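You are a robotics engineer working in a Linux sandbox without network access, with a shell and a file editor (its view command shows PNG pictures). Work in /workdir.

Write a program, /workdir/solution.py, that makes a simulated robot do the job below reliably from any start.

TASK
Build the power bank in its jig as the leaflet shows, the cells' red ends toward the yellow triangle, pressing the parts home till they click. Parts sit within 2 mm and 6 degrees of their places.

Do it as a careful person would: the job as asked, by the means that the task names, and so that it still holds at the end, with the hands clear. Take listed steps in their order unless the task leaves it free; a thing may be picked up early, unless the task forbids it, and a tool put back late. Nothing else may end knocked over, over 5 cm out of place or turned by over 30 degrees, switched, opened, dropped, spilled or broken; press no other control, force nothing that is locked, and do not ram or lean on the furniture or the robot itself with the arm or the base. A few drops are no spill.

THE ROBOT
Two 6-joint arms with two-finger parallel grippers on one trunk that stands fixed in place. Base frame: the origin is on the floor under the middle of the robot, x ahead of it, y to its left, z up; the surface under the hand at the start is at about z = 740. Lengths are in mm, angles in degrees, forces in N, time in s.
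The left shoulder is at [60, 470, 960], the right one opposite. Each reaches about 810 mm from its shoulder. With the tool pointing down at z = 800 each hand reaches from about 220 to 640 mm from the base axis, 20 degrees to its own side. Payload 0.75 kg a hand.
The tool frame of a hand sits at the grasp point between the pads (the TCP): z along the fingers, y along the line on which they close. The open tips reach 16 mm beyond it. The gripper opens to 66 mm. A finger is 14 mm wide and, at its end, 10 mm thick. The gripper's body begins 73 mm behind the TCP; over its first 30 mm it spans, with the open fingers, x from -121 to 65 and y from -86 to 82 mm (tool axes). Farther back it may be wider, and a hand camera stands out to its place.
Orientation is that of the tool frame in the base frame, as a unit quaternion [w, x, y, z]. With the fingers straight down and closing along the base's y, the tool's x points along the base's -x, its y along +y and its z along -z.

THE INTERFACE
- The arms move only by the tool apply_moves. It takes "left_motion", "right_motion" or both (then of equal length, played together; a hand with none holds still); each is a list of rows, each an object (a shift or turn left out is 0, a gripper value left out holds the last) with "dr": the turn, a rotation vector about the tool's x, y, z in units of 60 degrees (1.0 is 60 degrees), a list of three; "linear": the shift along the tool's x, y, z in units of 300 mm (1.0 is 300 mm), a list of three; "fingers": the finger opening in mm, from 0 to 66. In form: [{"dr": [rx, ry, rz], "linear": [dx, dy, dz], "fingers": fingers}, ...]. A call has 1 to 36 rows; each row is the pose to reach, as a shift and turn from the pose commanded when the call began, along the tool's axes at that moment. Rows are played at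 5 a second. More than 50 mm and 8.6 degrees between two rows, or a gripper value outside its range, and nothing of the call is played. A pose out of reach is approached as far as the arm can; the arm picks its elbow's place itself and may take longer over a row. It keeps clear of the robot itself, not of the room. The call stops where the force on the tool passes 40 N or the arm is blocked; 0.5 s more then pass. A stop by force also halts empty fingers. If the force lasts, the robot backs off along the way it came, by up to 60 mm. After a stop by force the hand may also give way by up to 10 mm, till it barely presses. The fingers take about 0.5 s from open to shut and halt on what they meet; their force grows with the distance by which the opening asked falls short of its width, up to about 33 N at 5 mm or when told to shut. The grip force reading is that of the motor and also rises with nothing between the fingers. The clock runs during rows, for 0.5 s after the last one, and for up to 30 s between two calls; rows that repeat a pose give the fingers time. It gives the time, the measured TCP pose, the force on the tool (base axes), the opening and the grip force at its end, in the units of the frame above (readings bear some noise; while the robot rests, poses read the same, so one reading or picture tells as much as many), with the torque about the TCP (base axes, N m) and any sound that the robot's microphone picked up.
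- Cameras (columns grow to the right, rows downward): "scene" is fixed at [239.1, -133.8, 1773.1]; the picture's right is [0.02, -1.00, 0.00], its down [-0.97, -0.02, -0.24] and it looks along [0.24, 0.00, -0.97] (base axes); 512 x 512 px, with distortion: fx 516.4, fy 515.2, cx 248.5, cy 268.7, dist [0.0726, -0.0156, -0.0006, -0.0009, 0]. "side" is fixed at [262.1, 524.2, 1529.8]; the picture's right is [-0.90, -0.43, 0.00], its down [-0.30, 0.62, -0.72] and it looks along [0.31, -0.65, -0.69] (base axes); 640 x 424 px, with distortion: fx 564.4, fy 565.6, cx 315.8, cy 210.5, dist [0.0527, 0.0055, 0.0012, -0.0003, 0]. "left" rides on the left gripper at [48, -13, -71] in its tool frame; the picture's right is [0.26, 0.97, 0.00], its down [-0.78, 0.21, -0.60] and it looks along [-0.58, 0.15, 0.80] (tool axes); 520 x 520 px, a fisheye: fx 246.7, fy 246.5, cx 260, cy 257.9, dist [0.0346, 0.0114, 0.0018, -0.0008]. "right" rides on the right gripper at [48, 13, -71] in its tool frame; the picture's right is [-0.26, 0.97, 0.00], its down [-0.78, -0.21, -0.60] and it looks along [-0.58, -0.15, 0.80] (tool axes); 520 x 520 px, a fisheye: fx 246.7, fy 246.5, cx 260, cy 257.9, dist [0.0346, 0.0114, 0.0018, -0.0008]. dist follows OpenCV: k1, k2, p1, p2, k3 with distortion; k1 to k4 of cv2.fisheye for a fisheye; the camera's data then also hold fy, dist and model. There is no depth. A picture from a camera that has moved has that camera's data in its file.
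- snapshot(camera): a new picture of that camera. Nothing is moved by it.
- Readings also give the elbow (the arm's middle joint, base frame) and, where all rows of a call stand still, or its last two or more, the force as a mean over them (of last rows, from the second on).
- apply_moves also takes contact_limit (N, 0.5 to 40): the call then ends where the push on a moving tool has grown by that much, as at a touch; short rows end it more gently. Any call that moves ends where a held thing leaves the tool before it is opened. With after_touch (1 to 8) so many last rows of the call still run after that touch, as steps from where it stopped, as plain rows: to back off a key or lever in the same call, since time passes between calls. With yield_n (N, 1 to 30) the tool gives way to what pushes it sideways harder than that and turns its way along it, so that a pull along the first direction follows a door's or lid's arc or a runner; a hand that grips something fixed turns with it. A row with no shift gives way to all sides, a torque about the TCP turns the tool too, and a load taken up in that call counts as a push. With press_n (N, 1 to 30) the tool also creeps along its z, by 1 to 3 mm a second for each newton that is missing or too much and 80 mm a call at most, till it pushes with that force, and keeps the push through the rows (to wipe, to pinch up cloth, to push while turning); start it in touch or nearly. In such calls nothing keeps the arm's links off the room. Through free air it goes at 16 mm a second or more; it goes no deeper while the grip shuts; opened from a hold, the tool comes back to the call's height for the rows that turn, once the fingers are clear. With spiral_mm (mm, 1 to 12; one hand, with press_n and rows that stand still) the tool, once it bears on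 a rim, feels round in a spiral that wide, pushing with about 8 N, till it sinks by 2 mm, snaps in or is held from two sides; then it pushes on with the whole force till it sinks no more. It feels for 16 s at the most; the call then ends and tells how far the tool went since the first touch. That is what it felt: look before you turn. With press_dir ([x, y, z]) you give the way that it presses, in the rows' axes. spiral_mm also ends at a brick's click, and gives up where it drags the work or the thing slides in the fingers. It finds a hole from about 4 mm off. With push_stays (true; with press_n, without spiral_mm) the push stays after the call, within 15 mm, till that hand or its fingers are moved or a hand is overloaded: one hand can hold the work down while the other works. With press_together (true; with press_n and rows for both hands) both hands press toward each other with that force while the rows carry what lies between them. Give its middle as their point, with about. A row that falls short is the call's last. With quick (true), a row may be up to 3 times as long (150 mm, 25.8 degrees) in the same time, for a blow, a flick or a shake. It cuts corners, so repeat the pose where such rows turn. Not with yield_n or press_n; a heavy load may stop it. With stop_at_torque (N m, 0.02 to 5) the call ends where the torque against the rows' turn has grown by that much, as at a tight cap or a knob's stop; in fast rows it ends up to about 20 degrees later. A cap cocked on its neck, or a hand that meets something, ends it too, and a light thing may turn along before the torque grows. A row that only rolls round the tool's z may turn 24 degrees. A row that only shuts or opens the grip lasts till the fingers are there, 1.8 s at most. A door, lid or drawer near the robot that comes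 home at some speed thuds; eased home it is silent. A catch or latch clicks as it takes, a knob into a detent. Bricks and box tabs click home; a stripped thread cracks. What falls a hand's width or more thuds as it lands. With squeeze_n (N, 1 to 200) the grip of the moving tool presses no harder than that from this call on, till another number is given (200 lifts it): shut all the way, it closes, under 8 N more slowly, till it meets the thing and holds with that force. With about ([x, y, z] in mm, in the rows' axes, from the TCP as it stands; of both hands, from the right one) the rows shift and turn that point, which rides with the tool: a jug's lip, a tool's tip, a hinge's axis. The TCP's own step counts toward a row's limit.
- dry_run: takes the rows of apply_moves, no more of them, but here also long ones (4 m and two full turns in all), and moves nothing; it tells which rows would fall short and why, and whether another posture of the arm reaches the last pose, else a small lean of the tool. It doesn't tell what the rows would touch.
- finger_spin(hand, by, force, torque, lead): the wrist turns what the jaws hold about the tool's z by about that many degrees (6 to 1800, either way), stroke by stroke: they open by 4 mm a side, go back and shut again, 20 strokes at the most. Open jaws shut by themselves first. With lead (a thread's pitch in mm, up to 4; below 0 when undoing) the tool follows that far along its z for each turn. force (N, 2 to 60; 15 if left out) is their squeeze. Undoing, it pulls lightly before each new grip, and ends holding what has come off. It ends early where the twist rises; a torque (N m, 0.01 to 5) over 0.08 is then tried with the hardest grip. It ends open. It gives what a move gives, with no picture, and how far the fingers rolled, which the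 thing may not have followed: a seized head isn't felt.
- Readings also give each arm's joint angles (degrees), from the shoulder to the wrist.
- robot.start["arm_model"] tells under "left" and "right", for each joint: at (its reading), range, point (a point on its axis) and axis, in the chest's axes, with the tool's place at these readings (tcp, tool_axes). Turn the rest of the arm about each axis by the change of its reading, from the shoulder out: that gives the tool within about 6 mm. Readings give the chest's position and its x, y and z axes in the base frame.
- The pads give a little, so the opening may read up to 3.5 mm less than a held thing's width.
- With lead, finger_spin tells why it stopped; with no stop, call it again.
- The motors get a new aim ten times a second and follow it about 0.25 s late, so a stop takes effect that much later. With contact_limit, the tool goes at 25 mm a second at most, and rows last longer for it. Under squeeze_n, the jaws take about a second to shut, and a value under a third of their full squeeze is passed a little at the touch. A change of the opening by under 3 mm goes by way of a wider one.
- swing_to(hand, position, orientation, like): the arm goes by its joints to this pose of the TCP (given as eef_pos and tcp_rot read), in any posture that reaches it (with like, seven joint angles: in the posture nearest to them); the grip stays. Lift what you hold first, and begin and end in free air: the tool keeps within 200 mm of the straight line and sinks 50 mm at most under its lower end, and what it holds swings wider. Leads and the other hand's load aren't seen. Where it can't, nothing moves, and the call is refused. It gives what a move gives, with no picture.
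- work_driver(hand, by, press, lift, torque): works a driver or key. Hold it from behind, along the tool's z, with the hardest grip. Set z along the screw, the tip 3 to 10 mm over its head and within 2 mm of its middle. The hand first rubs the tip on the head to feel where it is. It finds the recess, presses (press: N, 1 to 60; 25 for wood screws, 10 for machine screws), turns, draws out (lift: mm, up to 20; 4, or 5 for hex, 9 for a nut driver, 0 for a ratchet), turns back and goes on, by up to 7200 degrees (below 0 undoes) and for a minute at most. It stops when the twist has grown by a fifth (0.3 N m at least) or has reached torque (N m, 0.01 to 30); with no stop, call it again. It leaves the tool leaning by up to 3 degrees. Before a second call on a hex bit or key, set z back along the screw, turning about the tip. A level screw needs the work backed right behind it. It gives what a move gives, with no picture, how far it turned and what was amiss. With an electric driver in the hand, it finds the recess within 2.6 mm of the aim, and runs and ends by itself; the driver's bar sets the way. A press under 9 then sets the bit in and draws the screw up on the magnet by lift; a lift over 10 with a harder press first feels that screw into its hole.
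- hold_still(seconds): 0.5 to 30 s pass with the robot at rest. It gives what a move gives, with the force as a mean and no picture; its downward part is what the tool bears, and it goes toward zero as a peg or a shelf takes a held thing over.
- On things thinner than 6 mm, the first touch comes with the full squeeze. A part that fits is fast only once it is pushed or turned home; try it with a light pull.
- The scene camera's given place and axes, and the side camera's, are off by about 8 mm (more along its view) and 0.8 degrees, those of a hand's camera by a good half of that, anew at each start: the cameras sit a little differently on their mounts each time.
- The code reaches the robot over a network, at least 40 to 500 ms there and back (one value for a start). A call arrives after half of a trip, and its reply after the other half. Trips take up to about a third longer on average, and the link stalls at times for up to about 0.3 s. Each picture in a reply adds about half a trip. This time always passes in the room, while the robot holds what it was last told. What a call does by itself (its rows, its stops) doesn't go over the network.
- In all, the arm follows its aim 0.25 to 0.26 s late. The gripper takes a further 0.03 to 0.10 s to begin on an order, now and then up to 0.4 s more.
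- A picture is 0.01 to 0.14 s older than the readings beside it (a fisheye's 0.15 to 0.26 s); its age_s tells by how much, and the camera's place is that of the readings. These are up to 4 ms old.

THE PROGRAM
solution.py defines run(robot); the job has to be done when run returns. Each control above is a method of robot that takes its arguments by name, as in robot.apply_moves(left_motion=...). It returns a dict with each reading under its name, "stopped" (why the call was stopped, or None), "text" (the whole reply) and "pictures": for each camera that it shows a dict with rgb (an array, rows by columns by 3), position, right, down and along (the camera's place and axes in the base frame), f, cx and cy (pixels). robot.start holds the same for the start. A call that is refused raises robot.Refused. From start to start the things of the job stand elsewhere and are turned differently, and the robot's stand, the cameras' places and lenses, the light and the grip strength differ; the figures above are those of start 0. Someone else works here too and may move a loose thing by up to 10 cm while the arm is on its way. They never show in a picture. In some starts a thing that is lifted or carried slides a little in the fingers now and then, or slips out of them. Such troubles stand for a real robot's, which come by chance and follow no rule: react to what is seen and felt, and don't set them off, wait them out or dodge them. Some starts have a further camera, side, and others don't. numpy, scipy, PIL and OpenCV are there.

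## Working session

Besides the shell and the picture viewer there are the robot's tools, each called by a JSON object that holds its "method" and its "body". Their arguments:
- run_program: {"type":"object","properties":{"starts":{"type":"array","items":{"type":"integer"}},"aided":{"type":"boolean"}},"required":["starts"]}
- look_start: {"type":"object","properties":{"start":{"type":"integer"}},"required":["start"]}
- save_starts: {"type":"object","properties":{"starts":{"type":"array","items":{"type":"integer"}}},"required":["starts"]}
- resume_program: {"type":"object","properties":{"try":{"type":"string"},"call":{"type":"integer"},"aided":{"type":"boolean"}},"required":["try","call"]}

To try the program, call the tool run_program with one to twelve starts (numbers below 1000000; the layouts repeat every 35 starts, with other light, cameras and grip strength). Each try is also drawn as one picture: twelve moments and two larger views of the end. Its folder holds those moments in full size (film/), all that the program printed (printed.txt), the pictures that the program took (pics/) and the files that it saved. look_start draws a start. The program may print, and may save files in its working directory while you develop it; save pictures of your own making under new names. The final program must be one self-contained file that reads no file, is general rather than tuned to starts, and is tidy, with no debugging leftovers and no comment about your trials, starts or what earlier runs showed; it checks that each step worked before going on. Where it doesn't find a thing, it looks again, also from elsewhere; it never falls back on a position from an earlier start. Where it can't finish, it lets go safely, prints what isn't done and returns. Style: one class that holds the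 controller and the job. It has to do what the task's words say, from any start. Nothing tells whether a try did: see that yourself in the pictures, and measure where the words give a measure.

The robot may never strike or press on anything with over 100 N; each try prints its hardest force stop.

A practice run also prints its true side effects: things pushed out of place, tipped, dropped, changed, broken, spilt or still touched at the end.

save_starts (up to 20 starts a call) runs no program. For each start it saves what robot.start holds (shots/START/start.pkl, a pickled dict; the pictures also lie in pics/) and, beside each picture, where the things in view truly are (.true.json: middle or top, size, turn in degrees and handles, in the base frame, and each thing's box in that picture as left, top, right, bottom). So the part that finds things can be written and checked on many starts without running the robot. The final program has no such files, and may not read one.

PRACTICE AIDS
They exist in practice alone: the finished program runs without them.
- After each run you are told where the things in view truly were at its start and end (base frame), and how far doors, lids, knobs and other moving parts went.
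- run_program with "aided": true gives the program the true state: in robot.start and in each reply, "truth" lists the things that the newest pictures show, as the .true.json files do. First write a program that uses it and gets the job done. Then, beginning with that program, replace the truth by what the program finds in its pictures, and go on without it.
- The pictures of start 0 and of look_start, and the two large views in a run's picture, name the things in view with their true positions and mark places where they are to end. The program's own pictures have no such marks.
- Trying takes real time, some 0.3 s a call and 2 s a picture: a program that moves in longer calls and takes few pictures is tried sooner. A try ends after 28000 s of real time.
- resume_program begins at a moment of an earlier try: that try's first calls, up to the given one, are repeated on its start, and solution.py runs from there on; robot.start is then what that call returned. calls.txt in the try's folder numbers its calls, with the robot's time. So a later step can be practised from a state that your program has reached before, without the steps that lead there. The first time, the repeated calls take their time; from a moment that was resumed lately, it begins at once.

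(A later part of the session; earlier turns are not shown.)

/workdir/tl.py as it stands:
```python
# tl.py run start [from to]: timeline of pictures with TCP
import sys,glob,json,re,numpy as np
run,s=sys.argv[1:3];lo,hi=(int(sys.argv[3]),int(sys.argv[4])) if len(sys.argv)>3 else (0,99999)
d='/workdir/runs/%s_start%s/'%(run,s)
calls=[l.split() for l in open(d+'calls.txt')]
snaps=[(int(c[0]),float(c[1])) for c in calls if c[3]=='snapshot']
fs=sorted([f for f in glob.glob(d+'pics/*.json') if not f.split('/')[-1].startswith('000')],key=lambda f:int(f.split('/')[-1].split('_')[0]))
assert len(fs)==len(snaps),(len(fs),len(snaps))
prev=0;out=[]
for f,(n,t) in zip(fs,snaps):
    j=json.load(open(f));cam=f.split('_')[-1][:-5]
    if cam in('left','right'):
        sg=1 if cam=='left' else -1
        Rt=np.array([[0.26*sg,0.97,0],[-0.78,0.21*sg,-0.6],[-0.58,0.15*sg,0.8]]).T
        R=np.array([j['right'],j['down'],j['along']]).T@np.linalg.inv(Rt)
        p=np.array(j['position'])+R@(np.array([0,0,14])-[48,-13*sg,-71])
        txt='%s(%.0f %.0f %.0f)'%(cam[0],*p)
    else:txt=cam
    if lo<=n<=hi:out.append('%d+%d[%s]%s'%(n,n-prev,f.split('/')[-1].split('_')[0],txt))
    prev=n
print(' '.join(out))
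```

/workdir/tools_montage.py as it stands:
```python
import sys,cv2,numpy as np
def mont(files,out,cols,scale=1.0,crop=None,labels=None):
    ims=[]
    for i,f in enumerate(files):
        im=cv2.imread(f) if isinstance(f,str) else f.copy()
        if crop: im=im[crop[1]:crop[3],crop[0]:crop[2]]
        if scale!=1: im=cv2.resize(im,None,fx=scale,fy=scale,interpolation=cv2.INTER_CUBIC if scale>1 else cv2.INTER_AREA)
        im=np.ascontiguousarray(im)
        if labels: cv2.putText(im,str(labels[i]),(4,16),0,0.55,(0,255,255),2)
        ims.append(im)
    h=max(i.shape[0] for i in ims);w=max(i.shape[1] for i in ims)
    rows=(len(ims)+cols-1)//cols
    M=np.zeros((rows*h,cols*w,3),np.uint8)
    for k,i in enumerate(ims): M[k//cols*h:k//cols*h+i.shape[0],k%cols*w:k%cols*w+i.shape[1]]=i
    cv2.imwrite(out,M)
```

View /workdir/v/cells.png

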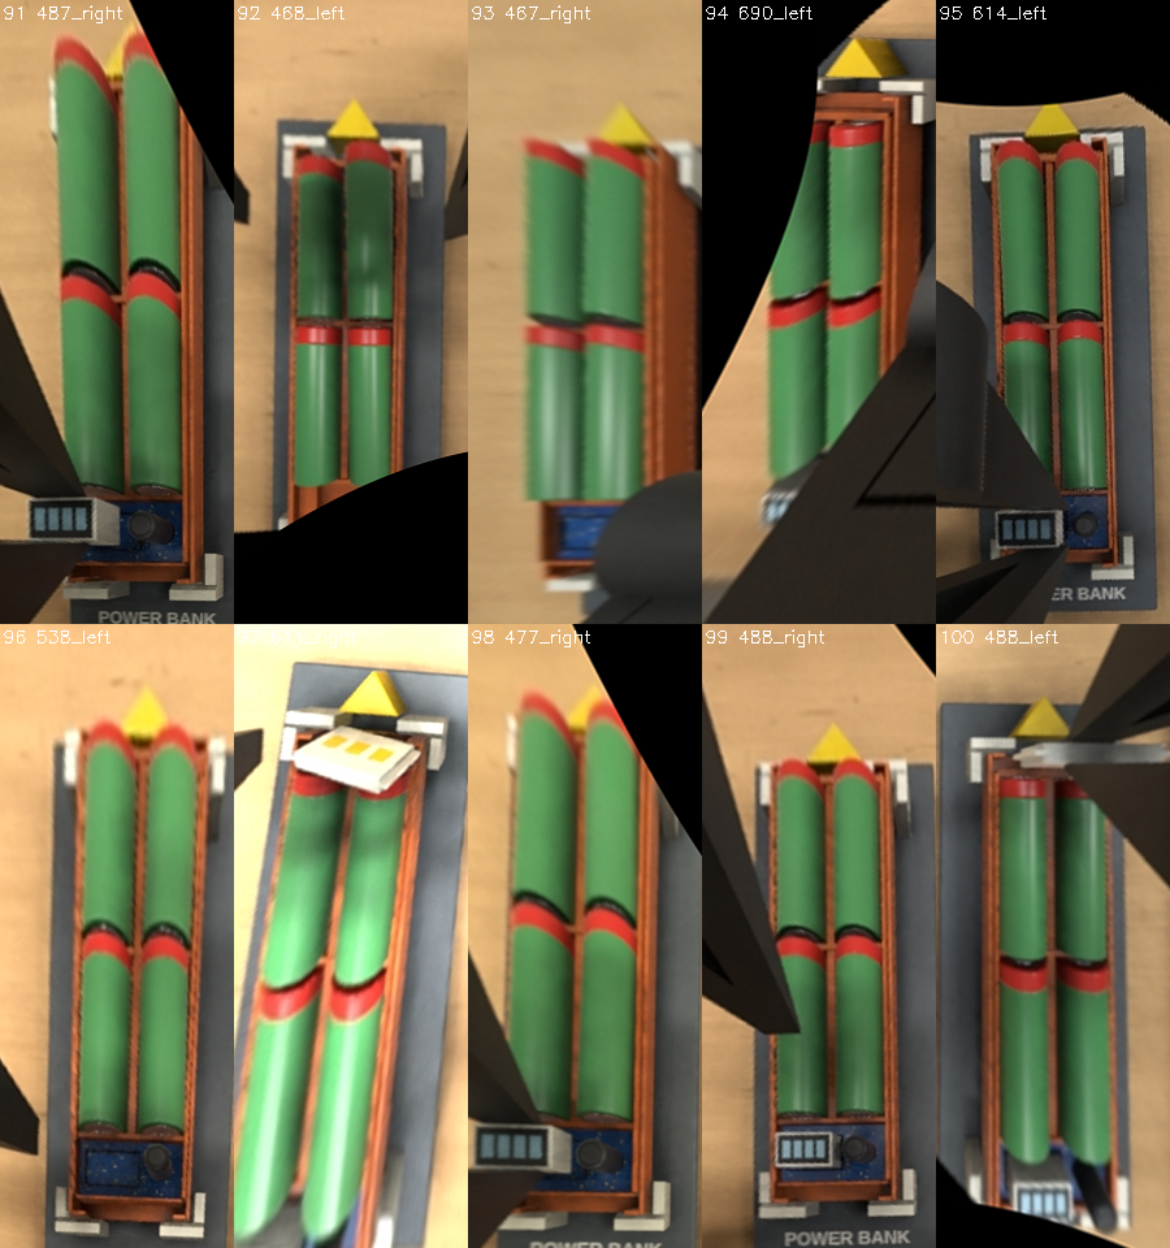

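```bash
cd /workdir && for s in 91 92 93 96 97 100; do echo "== $s"; ./py tl.py 045 $s 90 900 | sed 's/[0-9]*+[0-9]*\[/[/g'; done
```

```text
== 91
[116]r(487 -9 788) [120]r(686 -196 788) [124]r(662 -195 788) [128]r(466 -64 792) [131]r(493 -64 791) [134]r(495 -153 786) [137]r(465 -156 785) [140]r(254 -91 782) [143]r(254 -60 782) [148]scene [150]r(451 -318 782) [153]r(466 -290 782) [159]l(326 -3 792) [161]l(327 -6 769) [166]l(325 -4 772) [168]l(361 102 778) [170]l(363 101 774) [177]l(363 102 761) [181]l(362 102 786) [187]r(277 -218 794) [189]r(275 -218 769) [197]r(275 -218 779) [200]r(341 112 799) [202]r(339 114 787) [210]r(338 112 801) [228]r(284 -160 793) [230]r(284 -160 767) [239]r(285 -160 778) [242]r(422 -26 768) [249]r(421 -28 776) [254]l(432 -5 789) [256]l(433 -8 767) [265]l(430 -6 769) [268]l(401 112 793) [270]l(401 112 786) [277]l(402 112 803) [291]r(555 -182 790) [293]r(555 -183 764) [299]r(553 -184 767) [303]r(340 87 795) [305]r(340 87 785) [311]r(339 89 799) [330]r(340 -282 791) [332]r(339 -282 765) [336]r(340 -281 776) [339]r(423 -19 764) [345]r(424 -19 772) [352]l(431 -5 793) [354]l(430 -6 764) [362]l(429 -5 769) [364]l(417 91 791) [366]l(419 90 787) [376]l(420 90 805) [386]l(483 -4 792) [388]l(484 -4 769) [396]l(483 -2 770) [399]l(300 103 788) [401]l(301 103 780) [409]l(301 103 803) [413]l(280 101 802) [417]l(310 100 802) [428]r(458 -301 791) [430]r(457 -300 764) [439]r(459 -300 774) [443]r(296 91 804) [445]r(297 93 795) [452]r(298 91 807) [470]r(476 -61 795) [472]r(478 -59 772) [481]r(477 -60 776) [485]r(295 112 800) [487]r(295 112 789) [494]r(295 112 805) [511]r(685 -185 788) [513]r(685 -185 765) [523]r(685 -182 765) [529]r(427 8 784) [536]r(426 7 790) [542]l(428 1 801) [544]l(427 0 771) [554]l(426 -1 779) [557]l(450 101 801) [559]l(450 101 797) [566]l(448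 102 781) [570]l(449 103 807) [580]r(394 -189 802) [582]r(393 -189 775) [590]r(394 -189 784) [594]r(315 42 772) [601]r(317 42 780) [606]l(309 48 793) [608]l(311 44 768) [616]l(308 46 775) [619]l(281 108 801) [621]l(281 108 794) [627]l(279 109 781) [632]l(279 109 808) [640]l(327 -82 796) [642]l(328 -83 771) [652]l(328 -83 774) [655]l(364 105 795) [657]l(365 102 794) [661]l(366 101 787) [667]l(364 103 799) [669]l(366 102 795) [673]l(365 102 782) [678]l(365 102 799) [680]l(366 101 795) [684]l(366 102 782) [689]l(365 103 799) [691]l(365 102 793) [695]l(365 102 782) [699]l(364 101 809) [702]scene [716]r(482 -154 798) [718]r(482 -155 770) [725]r(481 -155 776) [728]r(305 -48 762) [735]r(306 -47 773) [741]l(306 -45 788) [743]l(305 -46 762) [750]l(303 -44 764) [752]l(295 108 799) [754]l(295 109 790) [756]l(294 109 803) [758]l(294 110 803) [760]l(294 110 794) [767]l(293 111 814)
== 92
[118]r(403 -186 782) [121]scene [124]r(343 -148 785) [128]r(315 -133 782) [134]l(425 29 774) [137]l(454 28 780) [140]l(496 91 782) [143]l(464 92 782) [147]scene [151]l(547 60 781) [156]l(547 89 782) [159]l(463 36 785) [163]l(490 37 785) [169]r(462 -49 790) [172]r(491 -49 792) [174]r(272 24 785) [178]r(239 23 784) [181]scene [184]r(258 -7 783) [187]r(255 23 783) [191]r(279 -204 781) [194]r(294 -175 784) [201]l(327 93 793) [203]l(327 93 766) [210]l(328 93 774) [212]l(362 200 778) [214]l(363 201 771) [221]l(365 199 759) [225]l(366 199 787) [230]r(321 -133 794) [232]r(322 -132 768) [237]r(321 -134 775) [239]r(320 -65 768) [245]r(321 -66 777) [252]l(325 -72 790) [254]l(324 -75 766) [263]l(322 -71 767) [266]l(340 211 792) [269]l(341 210 783) [277]l(342 210 803) [290]r(434 -196 789) [292]r(435 -195 765) [299]r(433 -196 770) [303]r(319 -65 767) [310]r(322 -63 777) [316]l(325 -71 793) [318]l(324 -72 765) [325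]l(323 -70 767) [328]l(410 211 792) [330]l(411 211 782) [339]l(410 211 802) [352]r(557 -172 792) [354]r(557 -174 766) [363]r(554 -175 764) [366]r(320 -65 768) [372]r(321 -64 776) [378]l(326 -72 792) [380]l(324 -72 762) [389]l(322 -74 768) [392]l(340 189 792) [394]l(340 189 785) [402]l(341 189 808) [417]r(631 -111 792) [419]r(634 -110 769) [424]r(631 -112 766) [429]r(328 -75 770) [435]r(330 -73 782) [440]l(327 -55 790) [442]l(326 -58 766) [451]l(325 -56 769) [455]l(410 191 791) [457]l(411 189 786) [468]l(410 189 805) [482]l(482 91 794) [484]l(481 92 767) [491]l(478 94 770) [494]l(295 200 791) [496]l(295 201 778) [503]l(297 200 802) [514]r(288 -190 793) [516]r(287 -190 768) [523]r(285 -191 775) [525]r(316 -35 772) [531]r(314 -36 780) [537]l(320 -42 796) [539]l(319 -42 770) [547]l(319 -42 772) [550]l(292 191 796) [552]l(295 188 789) [560]l(295 188 809) [571]l(478 28 799) [573]l(477 29 771) [580]l(478 31 774) [583]l(290 204 794) [585]l(291 204 782) [596]l(293 201 808) [605]l(549 69 799) [607]l(547 70 768) [613]l(548 69 776) [618]l(318 -39 770) [624]l(317 -41 781) [628]l(323 -41 800) [630]l(322 -40 772) [638]l(322 -39 779) [641]l(449 201 800) [643]l(450 200 794) [649]l(450 200 780) [653]l(450 200 807) [662]l(442 28 799) [664]l(440 30 771) [672]l(442 28 778) [675]l(276 202 798) [677]l(277 201 790) [683]l(277 200 777) [687]l(278 198 805) [697]l(329 11 798) [699]l(328 13 771) [705]l(328 15 774) [708]l(363 203 794) [710]l(366 201 791) [714]l(365 200 776) [718]l(365 202 803) [729]r(477 -49 800) [731]r(479 -48 774) [741]r(478 -50 773) [743]r(315 -24 765) [749]r(312 -23 770) [754]l(318 -31 787) [756]l(317 -31 761) [763]l(317 -30 765) [766]l(296 208 802) [768]l(296 207 791) [775]l(298 208 814)
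== 93
[120]r(539 -60 790) [124]r(433 -207 783) [127]r(431 -177 781) [130]r(515 -115 790) [133]r(540 -114 792) [137]r(514 -205 785) [140]r(546 -204 786) [144]r(307 -140 780) [147]r(308 -110 781) [152]scene [155]r(598 -57 785) [158]r(611 -38 789) [165]l(324 -68 799) [168]l(324 -69 773) [175]l(323 -65 772) [178]l(361 41 778) [180]l(362 40 776) [186]l(362 39 764) [191]l(362 40 785) [196]r(372 -230 793) [198]r(374 -230 769) [206]r(370 -232 775) [209]r(379 61 795) [211]r(382 65 789) [222]r(381 61 803) [240]r(324 -301 791) [242]r(325 -304 767) [249]r(325 -303 777) [252]r(460 60 802) [254]r(459 62 790) [262]r(461 61 806) [280]r(635 -303 790) [282]r(634 -302 765) [291]r(632 -304 765) [295]r(390 38 796) [297]r(391 41 788) [306]r(389 38 805) [324]r(566 -148 794) [326]r(566 -148 767) [335]r(565 -147 772) [338]r(447 38 796) [341]r(448 41 789) [348]r(449 40 803) [363]r(533 -57 795) [365]r(533 -57 770) [376]r(534 -59 775) [380]r(349 50 796) [382]r(348 51 784) [388]r(349 49 801) [405]r(622 -39 786) [407]r(624 -39 763) [414]r(623 -40 760) [418]r(334 -85 763) [426]r(335 -86 776) [430]r(341 -95 782) [433]r(323 -70 784) [436]r(332 -87 792) [438]r(333 -85 765) [442]r(332 -85 770) [447]r(480 -4 763) [453]r(480 -3 769) [457]r(484 -2 789) [459]r(484 -2 762) [464]r(481 -3 767) [467]r(385 -86 768) [476]r(402 -89 786) [479]r(369 -89 784) [481]r(382 -90 799) [483]r(381 -90 772) [490]r(380 -92 777) [495]r(343 38 800) [497]r(345 40 792) [510]r(531 -112 801) [512]r(531 -109 776) [520]r(529 -109 779) [524]r(343 63 800) [526]r(345 64 788) [533]r(342 64 804) [550]r(433 -189 802) [552]r(431 -189 775) [560]r(429 -190 781) [563]r(294 -7 771) [569]r(296 -10 779) [575]l(287 -20 797) [577]l(288 -26 771) [585]l(288 -24 775) [589]l(500 49 801) [591]l(498 51 788) [597]l(500 49 781) [601]l(500 49 805) [612]r(671 -203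 793) [614]r(674 -201 770) [626]r(673 -203 770) [630]r(344 -10 769) [636]r(344 -8 780) [642]l(337 -18 792) [644]l(336 -26 769) [653]l(334 -19 774) [656]l(331 46 802) [658]l(330 48 793) [664]l(329 47 782) [668]l(328 47 805) [678]r(309 -135 803) [680]r(312 -136 776) [689]r(311 -134 785) [692]r(346 50 803) [694]r(347 50 798) [698]r(346 51 785) [702]r(346 52 808) [710]r(532 -199 798) [712]r(530 -200 771) [721]r(530 -199 777) [724]r(345 63 807) [726]r(346 63 797) [735]r(345 63 810)
== 96
[118]r(533 -30 791) [124]l(528 16 789) [128]l(468 87 786) [131]l(497 88 786) [137]r(503 -74 783) [141]r(532 -76 786) [147]l(463 33 787) [150]l(491 33 786) [156]r(466 -62 788) [159]r(492 -63 786) [162]r(441 -43 784) [165]r(411 -52 783) [171]l(328 89 793) [173]l(327 86 768) [179]l(327 89 775) [181]l(363 197 780) [183]l(364 197 774) [190]l(364 196 762) [194]l(364 197 788) [197]l(346 -111 795) [199]l(344 -111 766) [205]l(343 -110 766) [208]l(342 207 793) [210]l(342 207 783) [212]l(344 206 792) [214]l(343 206 781) [222]l(343 208 800) [238]r(596 -198 789) [240]r(598 -198 765) [250]r(595 -200 763) [256]r(328 -72 767) [262]r(327 -74 778) [268]l(320 -51 790) [270]l(319 -56 766) [277]l(316 -51 765) [280]l(400 208 793) [282]l(402 208 791) [284]l(403 207 783) [292]l(403 208 801) [307]r(655 -100 783) [309]r(658 -98 760) [318]r(658 -98 757) [324]r(332 -76 773) [330]r(334 -74 786) [336]l(324 -52 791) [341]l(331 -52 786) [344]l(314 -74 784) [348]scene [351]r(328 -130 786) [354]r(312 -105 785) [360]l(317 -96 790) [362]l(316 -98 767) [372]l(316 -97 763) [375]l(322 184 790) [377]l(321 182 785) [383]l(324 181 807) [396]l(598 63 782) [398]l(605 59 764) [403]l(599 62 760) [407]l(325 -43 759) [414]l(324 -50 769) [418]l(326 -61 795) [420]l(325 -58 767) [428]l(325 -55 766) [433]l(401 184 792) [435]l(403 184 784) [443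]l(402 183 804) [452]l(481 89 794) [455]l(480 89 766) [463]l(478 91 769) [466]l(294 196 791) [468]l(294 196 779) [475]l(294 196 802) [488]r(425 -46 800) [490]r(427 -42 774) [498]r(424 -45 778) [501]r(322 -48 775) [508]r(321 -49 782) [513]l(320 -45 795) [515]l(318 -47 769) [523]l(317 -46 769) [526]l(294 186 797) [528]l(294 185 788) [538]l(295 185 806) [548]l(476 27 794) [550]l(479 24 774) [559]l(476 27 774) [562]l(293 200 797) [565]l(293 199 786) [574]l(294 199 809) [586]r(515 -68 801) [588]r(520 -64 780) [597]r(517 -66 781) [600]r(327 -47 778) [606]r(325 -51 783) [611]l(324 -44 795) [613]l(324 -49 773) [622]l(320 -46 774) [625]l(451 196 800) [627]l(451 196 792) [634]l(451 195 780) [638]l(453 196 804) [649]r(535 -14 793) [651]r(535 -12 771) [657]r(536 -11 773) [663]r(333 -45 786) [669]r(331 -48 790) [675]l(325 -44 794) [677]l(322 -46 769) [684]l(324 -46 773) [687]l(278 196 798) [689]l(278 197 791) [695]l(277 195 776) [700]l(278 194 803) [709]l(329 8 796) [711]l(327 8 768) [715]l(325 10 771) [718]l(362 197 793) [720]l(363 196 791) [724]l(364 196 780) [729]l(363 196 798) [731]l(363 197 790) [735]l(363 196 777) [740]l(364 196 804) [750]r(480 -59 795) [752]r(483 -55 775) [760]r(480 -57 775) [762]r(319 -31 765) [768]r(316 -34 771) [773]l(318 -35 786) [775]l(317 -35 759) [786]l(331 -37 779) [789]l(302 -36 776) [794]r(316 -44 800) [796]r(316 -41 774) [804]r(316 -40 781) [807]r(355 -39 771) [815]r(335 -33 782) [819]r(364 -31 780) [824]l(347 -30 784) [826]l(345 -31 758) [834]l(345 -30 761) [837]l(296 203 800) [839]l(295 205 788) [852]l(296 203 803) [854]l(296 203 791) [871]l(295 202 803) [873]l(295 202 792) [887]l(295 202 803) [889]l(294 202 790) [904]l(297 204 803) [906]l(296 203 791) [912]l(296 204 812) [914]scene
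== 97
[119]scene [122]r(524 -311 786) [126]r(553 -318 786) [128]r(491 -60 793) [132]r(462 -61 792) [135]r(351 -374 782) [139]r(365 -347 783) [142]r(464 -118 794) [146]r(492 -117 792) [148]r(494 -205 791) [152]r(464 -207 789) [154]r(321 -184 784) [157]r(348 -174 784) [161]scene [163]r(580 -363 785) [167]r(593 -334 786) [174]l(331 -56 796) [176]l(329 -54 766) [184]l(330 -54 774) [186]l(366 52 780) [188]l(367 51 777) [195]l(367 51 763) [199]l(367 51 788) [204]r(270 -342 789) [206]r(271 -343 763) [213]r(272 -343 774) [217]r(344 57 803) [219]r(343 57 794) [228]r(339 54 795) [231]r(341 56 791) [239]r(340 56 807) [248]r(325 -204 794) [250]r(327 -204 769) [255]r(326 -203 778) [259]r(399 55 804) [261]r(402 58 798) [269]r(400 55 807) [284]r(587 -228 795) [286]r(586 -228 770) [296]r(588 -229 766) [300]r(330 34 798) [302]r(331 35 793) [309]r(330 37 807) [318]r(526 -96 793) [320]r(527 -94 772) [329]r(526 -98 768) [332]r(420 32 800) [334]r(419 34 788) [344]r(420 34 807) [362]r(483 -60 801) [364]r(484 -60 774) [372]r(483 -62 772) [375]r(299 44 792) [377]r(301 47 785) [379]r(299 44 787) [381]r(299 45 784) [389]r(299 44 801) [398]r(584 -352 795) [400]r(586 -352 772) [412]r(586 -353 771) [416]r(292 33 807) [418]r(294 35 801) [426]r(290 31 809) [435]r(477 -117 806) [437]r(478 -118 776) [446]r(477 -119 780) [449]r(293 50 801) [451]r(294 52 795) [461]r(293 50 809) [485]r(360 -354 798) [487]r(360 -356 770) [496]r(362 -356 781) [499]r(330 -13 776) [506]r(327 -15 779) [511]l(332 -8 795) [513]l(333 -11 769) [522]l(333 -10 774) [526]l(449 49 801) [528]l(450 49 794) [535]l(451 49 782) [541]l(296 -7 773) [547]l(295 -6 781) [550]l(296 -8 798) [552]l(297 -7 770) [560]l(298 -7 774) [563]l(452 52 803) [565]l(452 52 793) [574]l(453 51 781) [578]l(452 52 805) [602]l(436 54 792) [605]l(466 53 798) [608]scene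 [611]r(453 29 794) [614]r(424 29 793) [617]r(720 -216 788) [620]r(722 -196 807) [625]r(315 -164 929) [627]r(468 -290 786) [630]r(468 -320 786) [633]r(220 -468 795) [637]r(249 -458 810) [640]r(475 -167 935) [645]l(464 70 781) [648]l(437 79 793) [651]l(450 48 816) [657]scene [660]r(435 26 809) [663]r(458 42 821) [665]r(494 -205 791) [668]r(465 -206 790) [673]l(450 47 823) [675]l(451 45 800) [679]l(450 48 803) [683]l(283 128 770) [686]l(453 51 800) [688]l(456 49 798) [694]l(456 49 781) [704]r(535 -318 801) [706]r(538 -319 776) [716]r(536 -319 777) [721]r(278 50 810) [723]r(278 51 804) [729]r(278 51 790) [733]r(278 51 813) [740]r(305 -141 800) [742]r(307 -142 774) [747]r(305 -142 782) [750]r(341 42 803) [752]r(342 45 800) [756]r(344 44 788) [762]r(343 42 798) [764]r(343 41 790) [768]r(343 43 788) [773]r(342 43 801) [775]r(342 44 799) [779]r(343 43 784) [791]scene [794]r(341 -138 795) [797]r(312 -138 795) [799]r(465 -206 792) [802]r(494 -205 792) [823]r(307 -141 799) [826]r(308 -141 774) [830]r(307 -141 782) [833]r(343 43 801) [835]r(343 45 795) [839]r(344 46 784) [844]r(343 45 804) [846]r(343 44 794) [851]r(345 46 788) [856]r(343 42 797) [858]r(343 43 792) [862]r(344 45 787) [866]r(344 46 815) [869]scene [871]r(467 -213 794) [874]r(487 -191 793) [880]l(367 53 815) [882]l(368 50 793) [887]l(366 52 796) [889]l(367 52 797) [891]l(367 51 789) [895]l(366 52 778) [899]l(365 53 803) [908]r(476 -208 800) [910]r(480 -207 776) [920]r(479 -208 778) [923]r(294 52 810) [925]r(293 54 800) [932]r(293 52 814)
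== 100
[118]r(493 -50 789) [122]r(565 -361 783) [126]r(536 -348 781) [129]r(465 -108 790) [132]r(494 -106 790) [136]r(465 -199 785) [139]r(494 -200 786) [143]r(352 -346 781) [146]r(365 -320 781) [152]l(304 -48 797) [154]l(305 -51 774) [160]l(304 -48 775) [162]l(339 56 782) [164]l(340 56 777) [171]l(341 56 765) [175]l(340 55 789) [181]r(370 -270 793) [183]r(369 -267 767) [193]r(370 -268 777) [196]r(340 68 801) [198]r(338 68 785) [207]r(337 64 797) [216]r(274 -298 792) [218]r(273 -301 766) [229]r(274 -297 778) [232]r(407 68 798) [234]r(409 69 791) [243]r(407 69 800) [259]r(309 -223 793) [261]r(311 -221 767) [267]r(311 -220 777) [271]r(339 44 798) [273]r(339 47 788) [282]r(339 46 804) [295]r(519 -162 791) [297]r(521 -163 767) [307]r(521 -163 771) [310]r(405 46 798) [312]r(406 49 791) [320]r(406 44 804) [339]r(479 -50 797) [341]r(480 -49 770) [349]r(477 -50 770) [352]r(292 59 788) [354]r(293 61 780) [364]r(290 58 792) [374]r(357 -332 791) [376]r(357 -333 766) [385]r(357 -333 779) [388]r(290 43 803) [390]r(291 46 794) [402]r(289 45 805) [411]r(478 -107 801) [413]r(479 -109 769) [421]r(479 -110 782) [424]r(292 64 797) [426]r(293 67 791) [433]r(290 66 809) [448]r(550 -349 796) [450]r(552 -349 770) [458]r(552 -351 776) [463]r(296 1 771) [469]r(295 1 779) [474]l(302 1 796) [476]l(301 -3 771) [485]l(300 -2 778) [488]l(449 55 804) [490]l(450 55 797) [496]l(450 56 781) [500]l(454 59 802) [511]r(710 -210 802) [513]r(711 -209 774) [521]r(709 -210 776) [524]r(426 -46 774) [530]r(430 -46 783) [533]r(428 -34 804) [535]r(426 -34 772) [544]r(426 -34 780) [547]r(276 66 803) [549]r(276 66 797) [555]r(276 67 787) [560]r(276 64 803) [562]r(276 63 799) [568]r(276 65 787) [572]r(275 64 810) [583]r(302 -129 797) [585]r(302 -129 773) [589]r(303 -129 782) [592]r(341 57 801) [594]r(341 61 796) [598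]r(340 58 781) [602]r(339 55 804) [611]r(481 -201 797) [613]r(480 -200 771) [620]r(479 -201 775) [623]r(292 64 803) [625]r(291 65 792) [632]r(290 65 808)
```

```bash
cd /workdir && for s in 94 95 98 99; do echo "== $s"; ./py tl.py 045 $s 90 405 | sed 's/[0-9]*+[0-9]*\[/[/g'; done; cmp solution.py runs/045_start91/solution.py && echo same; grep -n -i -E "start [0-9]|run [0-9]|trial|debug|truth|open\(|pickle|imwrite|TODO" solution.py; grep -n "print(" solution.py; grep -n "^import\|^from" solution.py
```

```text
== 94
[121]l(468 48 777) [125]l(494 46 784) [131]r(532 -166 777) [134]r(548 -142 784) [138]r(464 -21 788) [141]r(491 -30 790) [144]r(497 -106 784) [147]r(462 -107 784) [150]r(245 -39 782) [153]r(271 -19 780) [157]scene [160]r(360 -153 777) [163]r(363 -118 782) [167]r(260 -69 781) [170]r(255 -39 781) [173]r(318 -69 921) [176]r(480 -66 927) [178]r(410 -194 782) [181]r(440 -191 782) [187]l(330 45 793) [189]l(330 43 767) [195]l(329 46 770) [197]l(363 152 777) [199]l(366 151 772) [206]l(366 152 759) [210]l(367 151 785) [215]r(323 -139 792) [218]r(325 -139 765) [226]r(324 -141 775) [229]r(444 12 767) [236]r(442 13 775) [241]l(446 12 788) [243]l(446 8 766) [253]l(442 13 766) [256]l(352 163 790) [258]l(354 161 781) [267]l(354 163 802) [280]r(356 -247 790) [282]r(356 -249 763) [291]r(355 -246 772) [295]r(445 12 769) [302]r(442 13 772) [307]l(447 24 789) [309]l(444 23 765) [315]l(443 24 766) [318]l(408 164 788) [320]l(412 162 786) [330]l(410 163 800) [343]r(635 -241 789) [345]r(634 -241 761) [353]r(634 -241 764) [356]r(436 3 764) [362]r(435 3 778) [367]l(440 19 787) [369]l(443 16 765) [378]l(442 19 766) [380]l(342 144 787) [382]l(344 141 784) [390]l(342 142 803) [401]l(548 9 788) [403]l(549 12 760) [409]l(550 15 760) [411]l(435 27 760) [418]l(434 23 772) [420]l(440 19 790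) [422]l(440 19 760) [431]l(441 20 765) [433]l(410 143 787) [435]l(412 141 785) [445]l(412 139 804)
== 95
[117]scene [120]r(216 -121 784) [124]r(248 -122 784) [128]r(344 -185 784) [131]r(366 -164 785) [137]l(465 92 786) [141]l(495 91 787) [143]l(253 -127 785) [147]l(223 -121 790) [149]l(460 36 788) [153]l(490 38 790) [159]r(463 -61 786) [162]r(494 -58 792) [168]l(275 22 781) [171]l(249 8 783) [175]scene [178]r(532 -155 787) [181]r(525 -129 786) [187]l(324 94 793) [189]l(327 92 770) [196]l(325 93 775) [198]l(361 200 780) [200]l(364 200 775) [207]l(364 199 761) [211]l(365 200 787) [217]r(560 -203 791) [219]r(561 -203 764) [227]r(557 -203 765) [231]r(317 -58 770) [237]r(314 -56 779) [242]l(317 -50 791) [244]l(317 -52 771) [256]l(316 -50 767) [259]l(330 211 790) [261]l(331 210 781) [269]l(331 210 801) [283]r(364 -91 793) [285]r(367 -89 769) [297]r(366 -91 775) [299]r(325 -63 773) [305]r(321 -66 777) [311]l(318 -50 796) [313]l(317 -50 769) [319]l(315 -50 767) [322]l(400 211 792) [324]l(402 210 785) [326]l(402 213 788) [328]l(402 212 778) [336]l(404 210 803) [353]r(239 -205 790) [356]r(240 -207 765) [365]r(239 -206 773) [368]r(323 -64 770) [374]r(325 -64 778) [381]l(322 -55 795) [383]l(323 -58 770) [388]l(323 -56 768) [391]l(337 189 789) [393]l(340 188 786) [402]l(338 188 805) [419]r(582 -104 794) [421]r(585 -104 768) [431]r(580 -107 763) [435]r(333 -43 770) [441]r(331 -44 778) [448]l(326 -49 794) [450]l(326 -48 767) [457]l(323 -46 768)
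== 98
[118]r(630 -118 788) [121]r(651 -115 796) [124]r(543 -111 794) [127]r(514 -112 790) [130]r(515 -204 786) [133]r(544 -202 786) [137]r(308 -134 782) [140]r(310 -102 782) [145]scene [148]r(681 -313 786) [151]r(701 -294 792) [158]l(326 -54 796) [161]l(326 -56 772) [167]l(324 -53 772) [170]l(360 52 779) [172]l(360 51 775) [178]l(362 51 763) [183]l(361 53 784) [188]r(317 -337 790) [190]r(314 -343 764) [199]r(310 -345 771) [204]r(392 63 797) [206]r(392 67 789) [215]r(388 66 798) [232]r(481 -232 791) [234]r(483 -230 766) [246]r(481 -229 772) [249]r(459 63 802) [251]r(460 66 795) [261]r(457 64 804) [279]r(398 -329 791) [281]r(398 -330 765) [287]r(398 -329 775) [290]r(388 41 802) [292]r(389 45 792) [299]r(387 43 803) [312]r(470 -331 792) [314]r(467 -333 765) [318]r(467 -333 773) [323]r(458 41 802) [325]r(458 42 792) [332]r(457 41 800) [353]r(531 -53 798) [356]r(534 -53 772) [366]r(531 -53 772) [369]r(346 52 791) [371]r(347 54 785) [380]r(345 54 797) [395]r(713 -305 793) [397]r(716 -303 775) [407]r(714 -301 772) [411]r(364 -3 771) [418]r(357 -4 777) [423]l(358 -9 792) [425]l(356 -9 769) [434]l(357 -7 772) [437]l(341 40 795) [439]l(344 37 793) [448]l(343 38 808)
== 99
[117]r(581 -352 784) [121]r(467 -61 788) [124]r(494 -63 789) [127]r(376 -368 782) [130]r(359 -344 783) [133]r(460 -121 786) [136]r(499 -117 793) [139]r(496 -208 786) [142]r(465 -209 787) [145]r(246 -134 782) [148]r(277 -134 781) [152]scene [154]r(262 -169 782) [157]r(261 -139 783) [160]r(440 -241 782) [163]r(426 -269 784) [168]l(304 -54 797) [170]l(306 -53 768) [175]l(304 -51 771) [178]l(340 55 778) [180]l(342 53 778) [186]l(340 55 761) [191]l(340 56 783) [195]r(270 -348 788) [197]r(269 -349 761) [206]r(269 -348 776) [209]r(344 56 801) [211]r(345 57 792) [219]r(343 55 804) [229]r(446 -61 796) [231]r(445 -63 769)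 [237]r(443 -66 772) [240]r(402 55 801) [243]r(401 55 787) [251]r(402 54 803) [270]r(661 -272 786) [272]r(665 -273 767) [281]r(661 -273 764) [286]r(354 34 800) [288]r(353 36 792) [296]r(353 35 808) [310]l(582 6 790) [312]l(583 5 763) [321]l(568 20 787) [326]r(585 -32 797) [333]l(610 19 793) [335]l(611 18 767) [345]l(610 19 766) [349]l(301 125 771) [356]l(302 125 782) [359]l(289 122 789) [361]l(290 123 761) [367]l(289 124 770) [369]l(410 41 796) [371]l(412 41 787) [379]l(412 42 801) [397]r(485 -60 798) [399]r(488 -60 775) [406]r(485 -62 773) [409]r(304 46 792) [411]r(302 45 778) [417]r(302 45 799) [428]r(438 -253 798) [430]r(437 -255 773) [438]r(434 -256 782) [442]r(293 30 800) [444]r(295 33 793) [452]r(294 33 808)
same
1372:        trials = [fit([view], fingers[:2], fingers[2:] + [body(BACKDROP, np.eye(4))], shift(z=TIP),
1375:        found = max(trials, key=lambda trial: trial.score)
1919:            trials = [fit([view], group, others, handle, sigma, 0, (7, 4, 3, 2), step * times)
1921:            other = max(trials, key=lambda trial: (trial.score - 0.3) * trial.count)
2122:        on_trial = uncertain and not blocked and hold.rise < 2.5
2123:        if on_trial:
2125:        if (blocked or on_trial) and not self.clicked:
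2127:            self.step.refusals += on_trial
2128:            if on_trial and self.step.refusals % 2 == 0:
2403:            print(f"Stopped: {mishap}.")
2407:        print("Not built in: " + ", ".join(missing) + "." if missing else "The power bank is built.")
11:from contextlib import suppress
12:from itertools import product
13:from types import SimpleNamespace as Record
15:import cv2
16:import numpy as np
17:from scipy.optimize import linprog
18:from scipy.spatial import ConvexHull
```

```bash
cd /workdir && ./py - <<'EOF'
import glob
from tools_montage import mont
L=[(96,324),(96,330),(96,336),(96,354),(96,775),(96,786),
   (97,528),(97,535),(97,574),(97,578),(97,605),(97,779),
   (99,312),(99,321),(98,495),(98,508),(98,609),(98,621),
   (93,418),(93,426),(93,433),(93,467),(93,476),(93,479)]
fs=[glob.glob('runs/045_start%d/pics/%d_*.png'%l)[0] for l in L]
mont(fs,'v/b.png',6,0.62,crop=(60,90,460,450),labels=['%d/%d'%l for l in L])
EOF
grep -n -i "stop\|force" runs/045_start95/calls.txt | head
```

```text
(no output)
```

View /workdir/v/b.png

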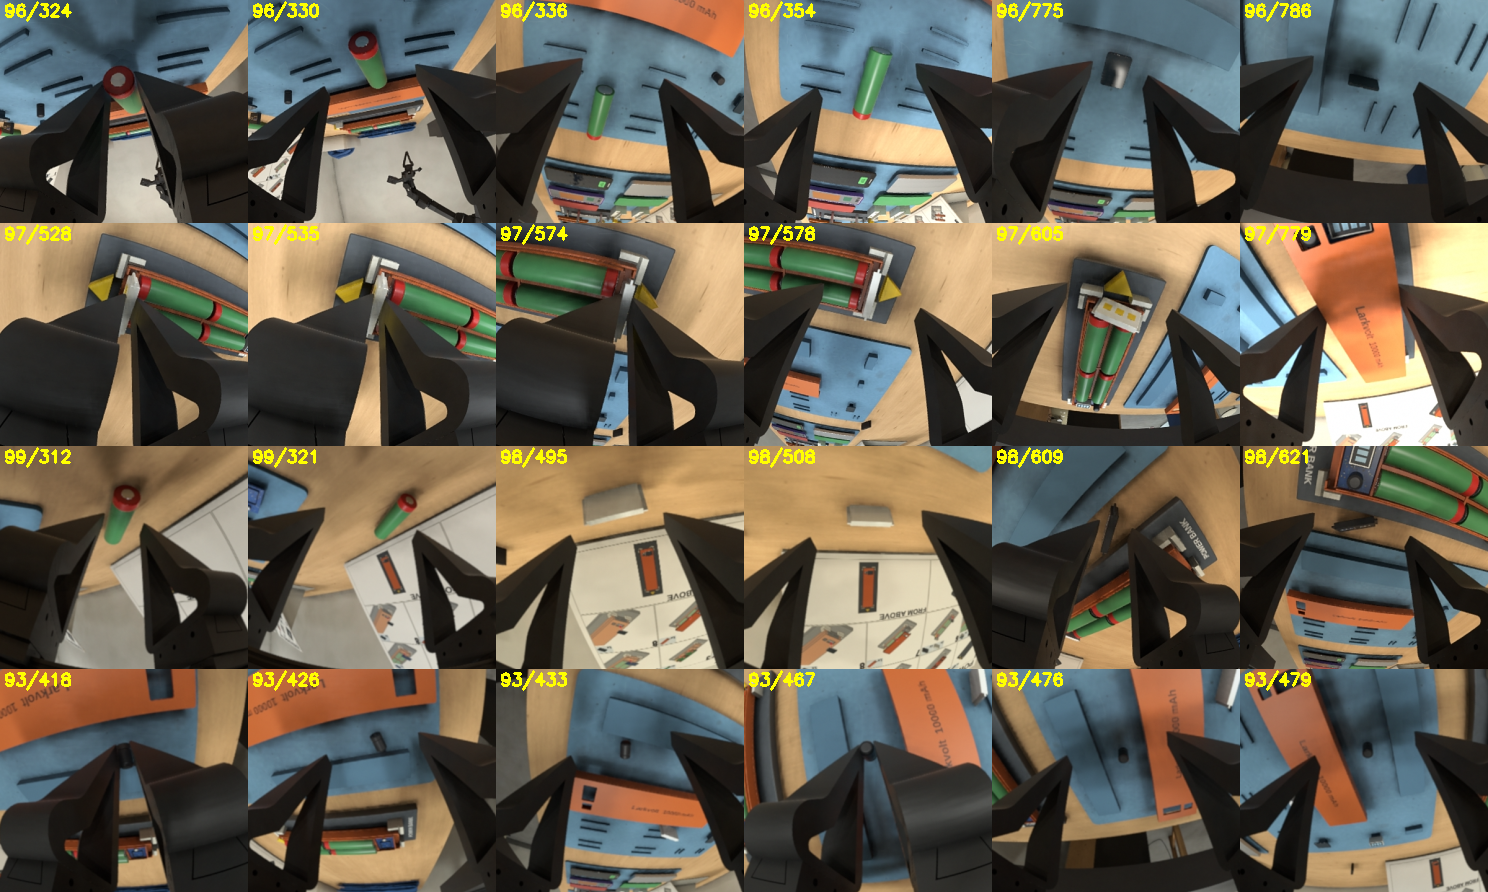

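```bash
cd /workdir && ls v | grep -i -E "leaf" ; ./py - <<'EOF'
import ast, re, collections
src=open('solution.py').read(); t=ast.parse(src)
names=collections.Counter(re.findall(r'[A-Za-z_][A-Za-z_0-9]*',src))
defs=[n.name for n in ast.walk(t) if isinstance(n,(ast.FunctionDef,ast.ClassDef))]
tops=[x.id for n in t.body if isinstance(n,ast.Assign) for g in n.targets for x in ast.walk(g) if isinstance(x,ast.Name)]
print('unused:',[d for d in defs+tops if names[d]<2])
print('longest line',max(map(len,src.splitlines())))
EOF
sed -n 1,20p solution.py; sed -n 2380,2411p solution.py
```

```text
unused: ['__init__']
longest line 120
"""Builds the power bank in its jig.

Every part is described by a few convex solids. Their edges are fitted to the
pictures of the hand cameras, which gives the place of a part, its seat in the
fingers and the place of the jig. The same fits calibrate the arms. The joints'
friction is compensated in joint space.

Lengths are in mm; poses are 4 x 4 matrices; angles are in radians unless a
function says otherwise.
"""
from contextlib import suppress
from itertools import product
from types import SimpleNamespace as Record

import cv2
import numpy as np
from scipy.optimize import linprog
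from scipy.spatial import ConvexHull

cv2.setNumThreads(1)
            with suppress(Mishap):
                if arm.held:
                    self.put_aside(arm)
            with suppress(Mishap):
                self.park(arm)

    def persist(self, action):
        """Does something, up to three times if it goes wrong."""
        for _ in range(2):
            with suppress(Mishap):
                return action()
            self.recover()
        return action()

    def run(self):
        try:
            self.persist(self.prepare)
            self.persist(self.take_stock)
            for part in self.parts:
                self.build_in(part)
                part.done = True
                self.mend()
        except (Mishap, self.robot.Refused) as mishap:
            print(f"Stopped: {mishap}.")
        self.finish()
        missing = [part.name for part in self.parts if not part.done]
        missing += ["a part that has popped out of its catch"] * self.given_up
        print("Not built in: " + ", ".join(missing) + "." if missing else "The power bank is built.")


def run(robot):
    PowerBankBuilder(robot).run()
```

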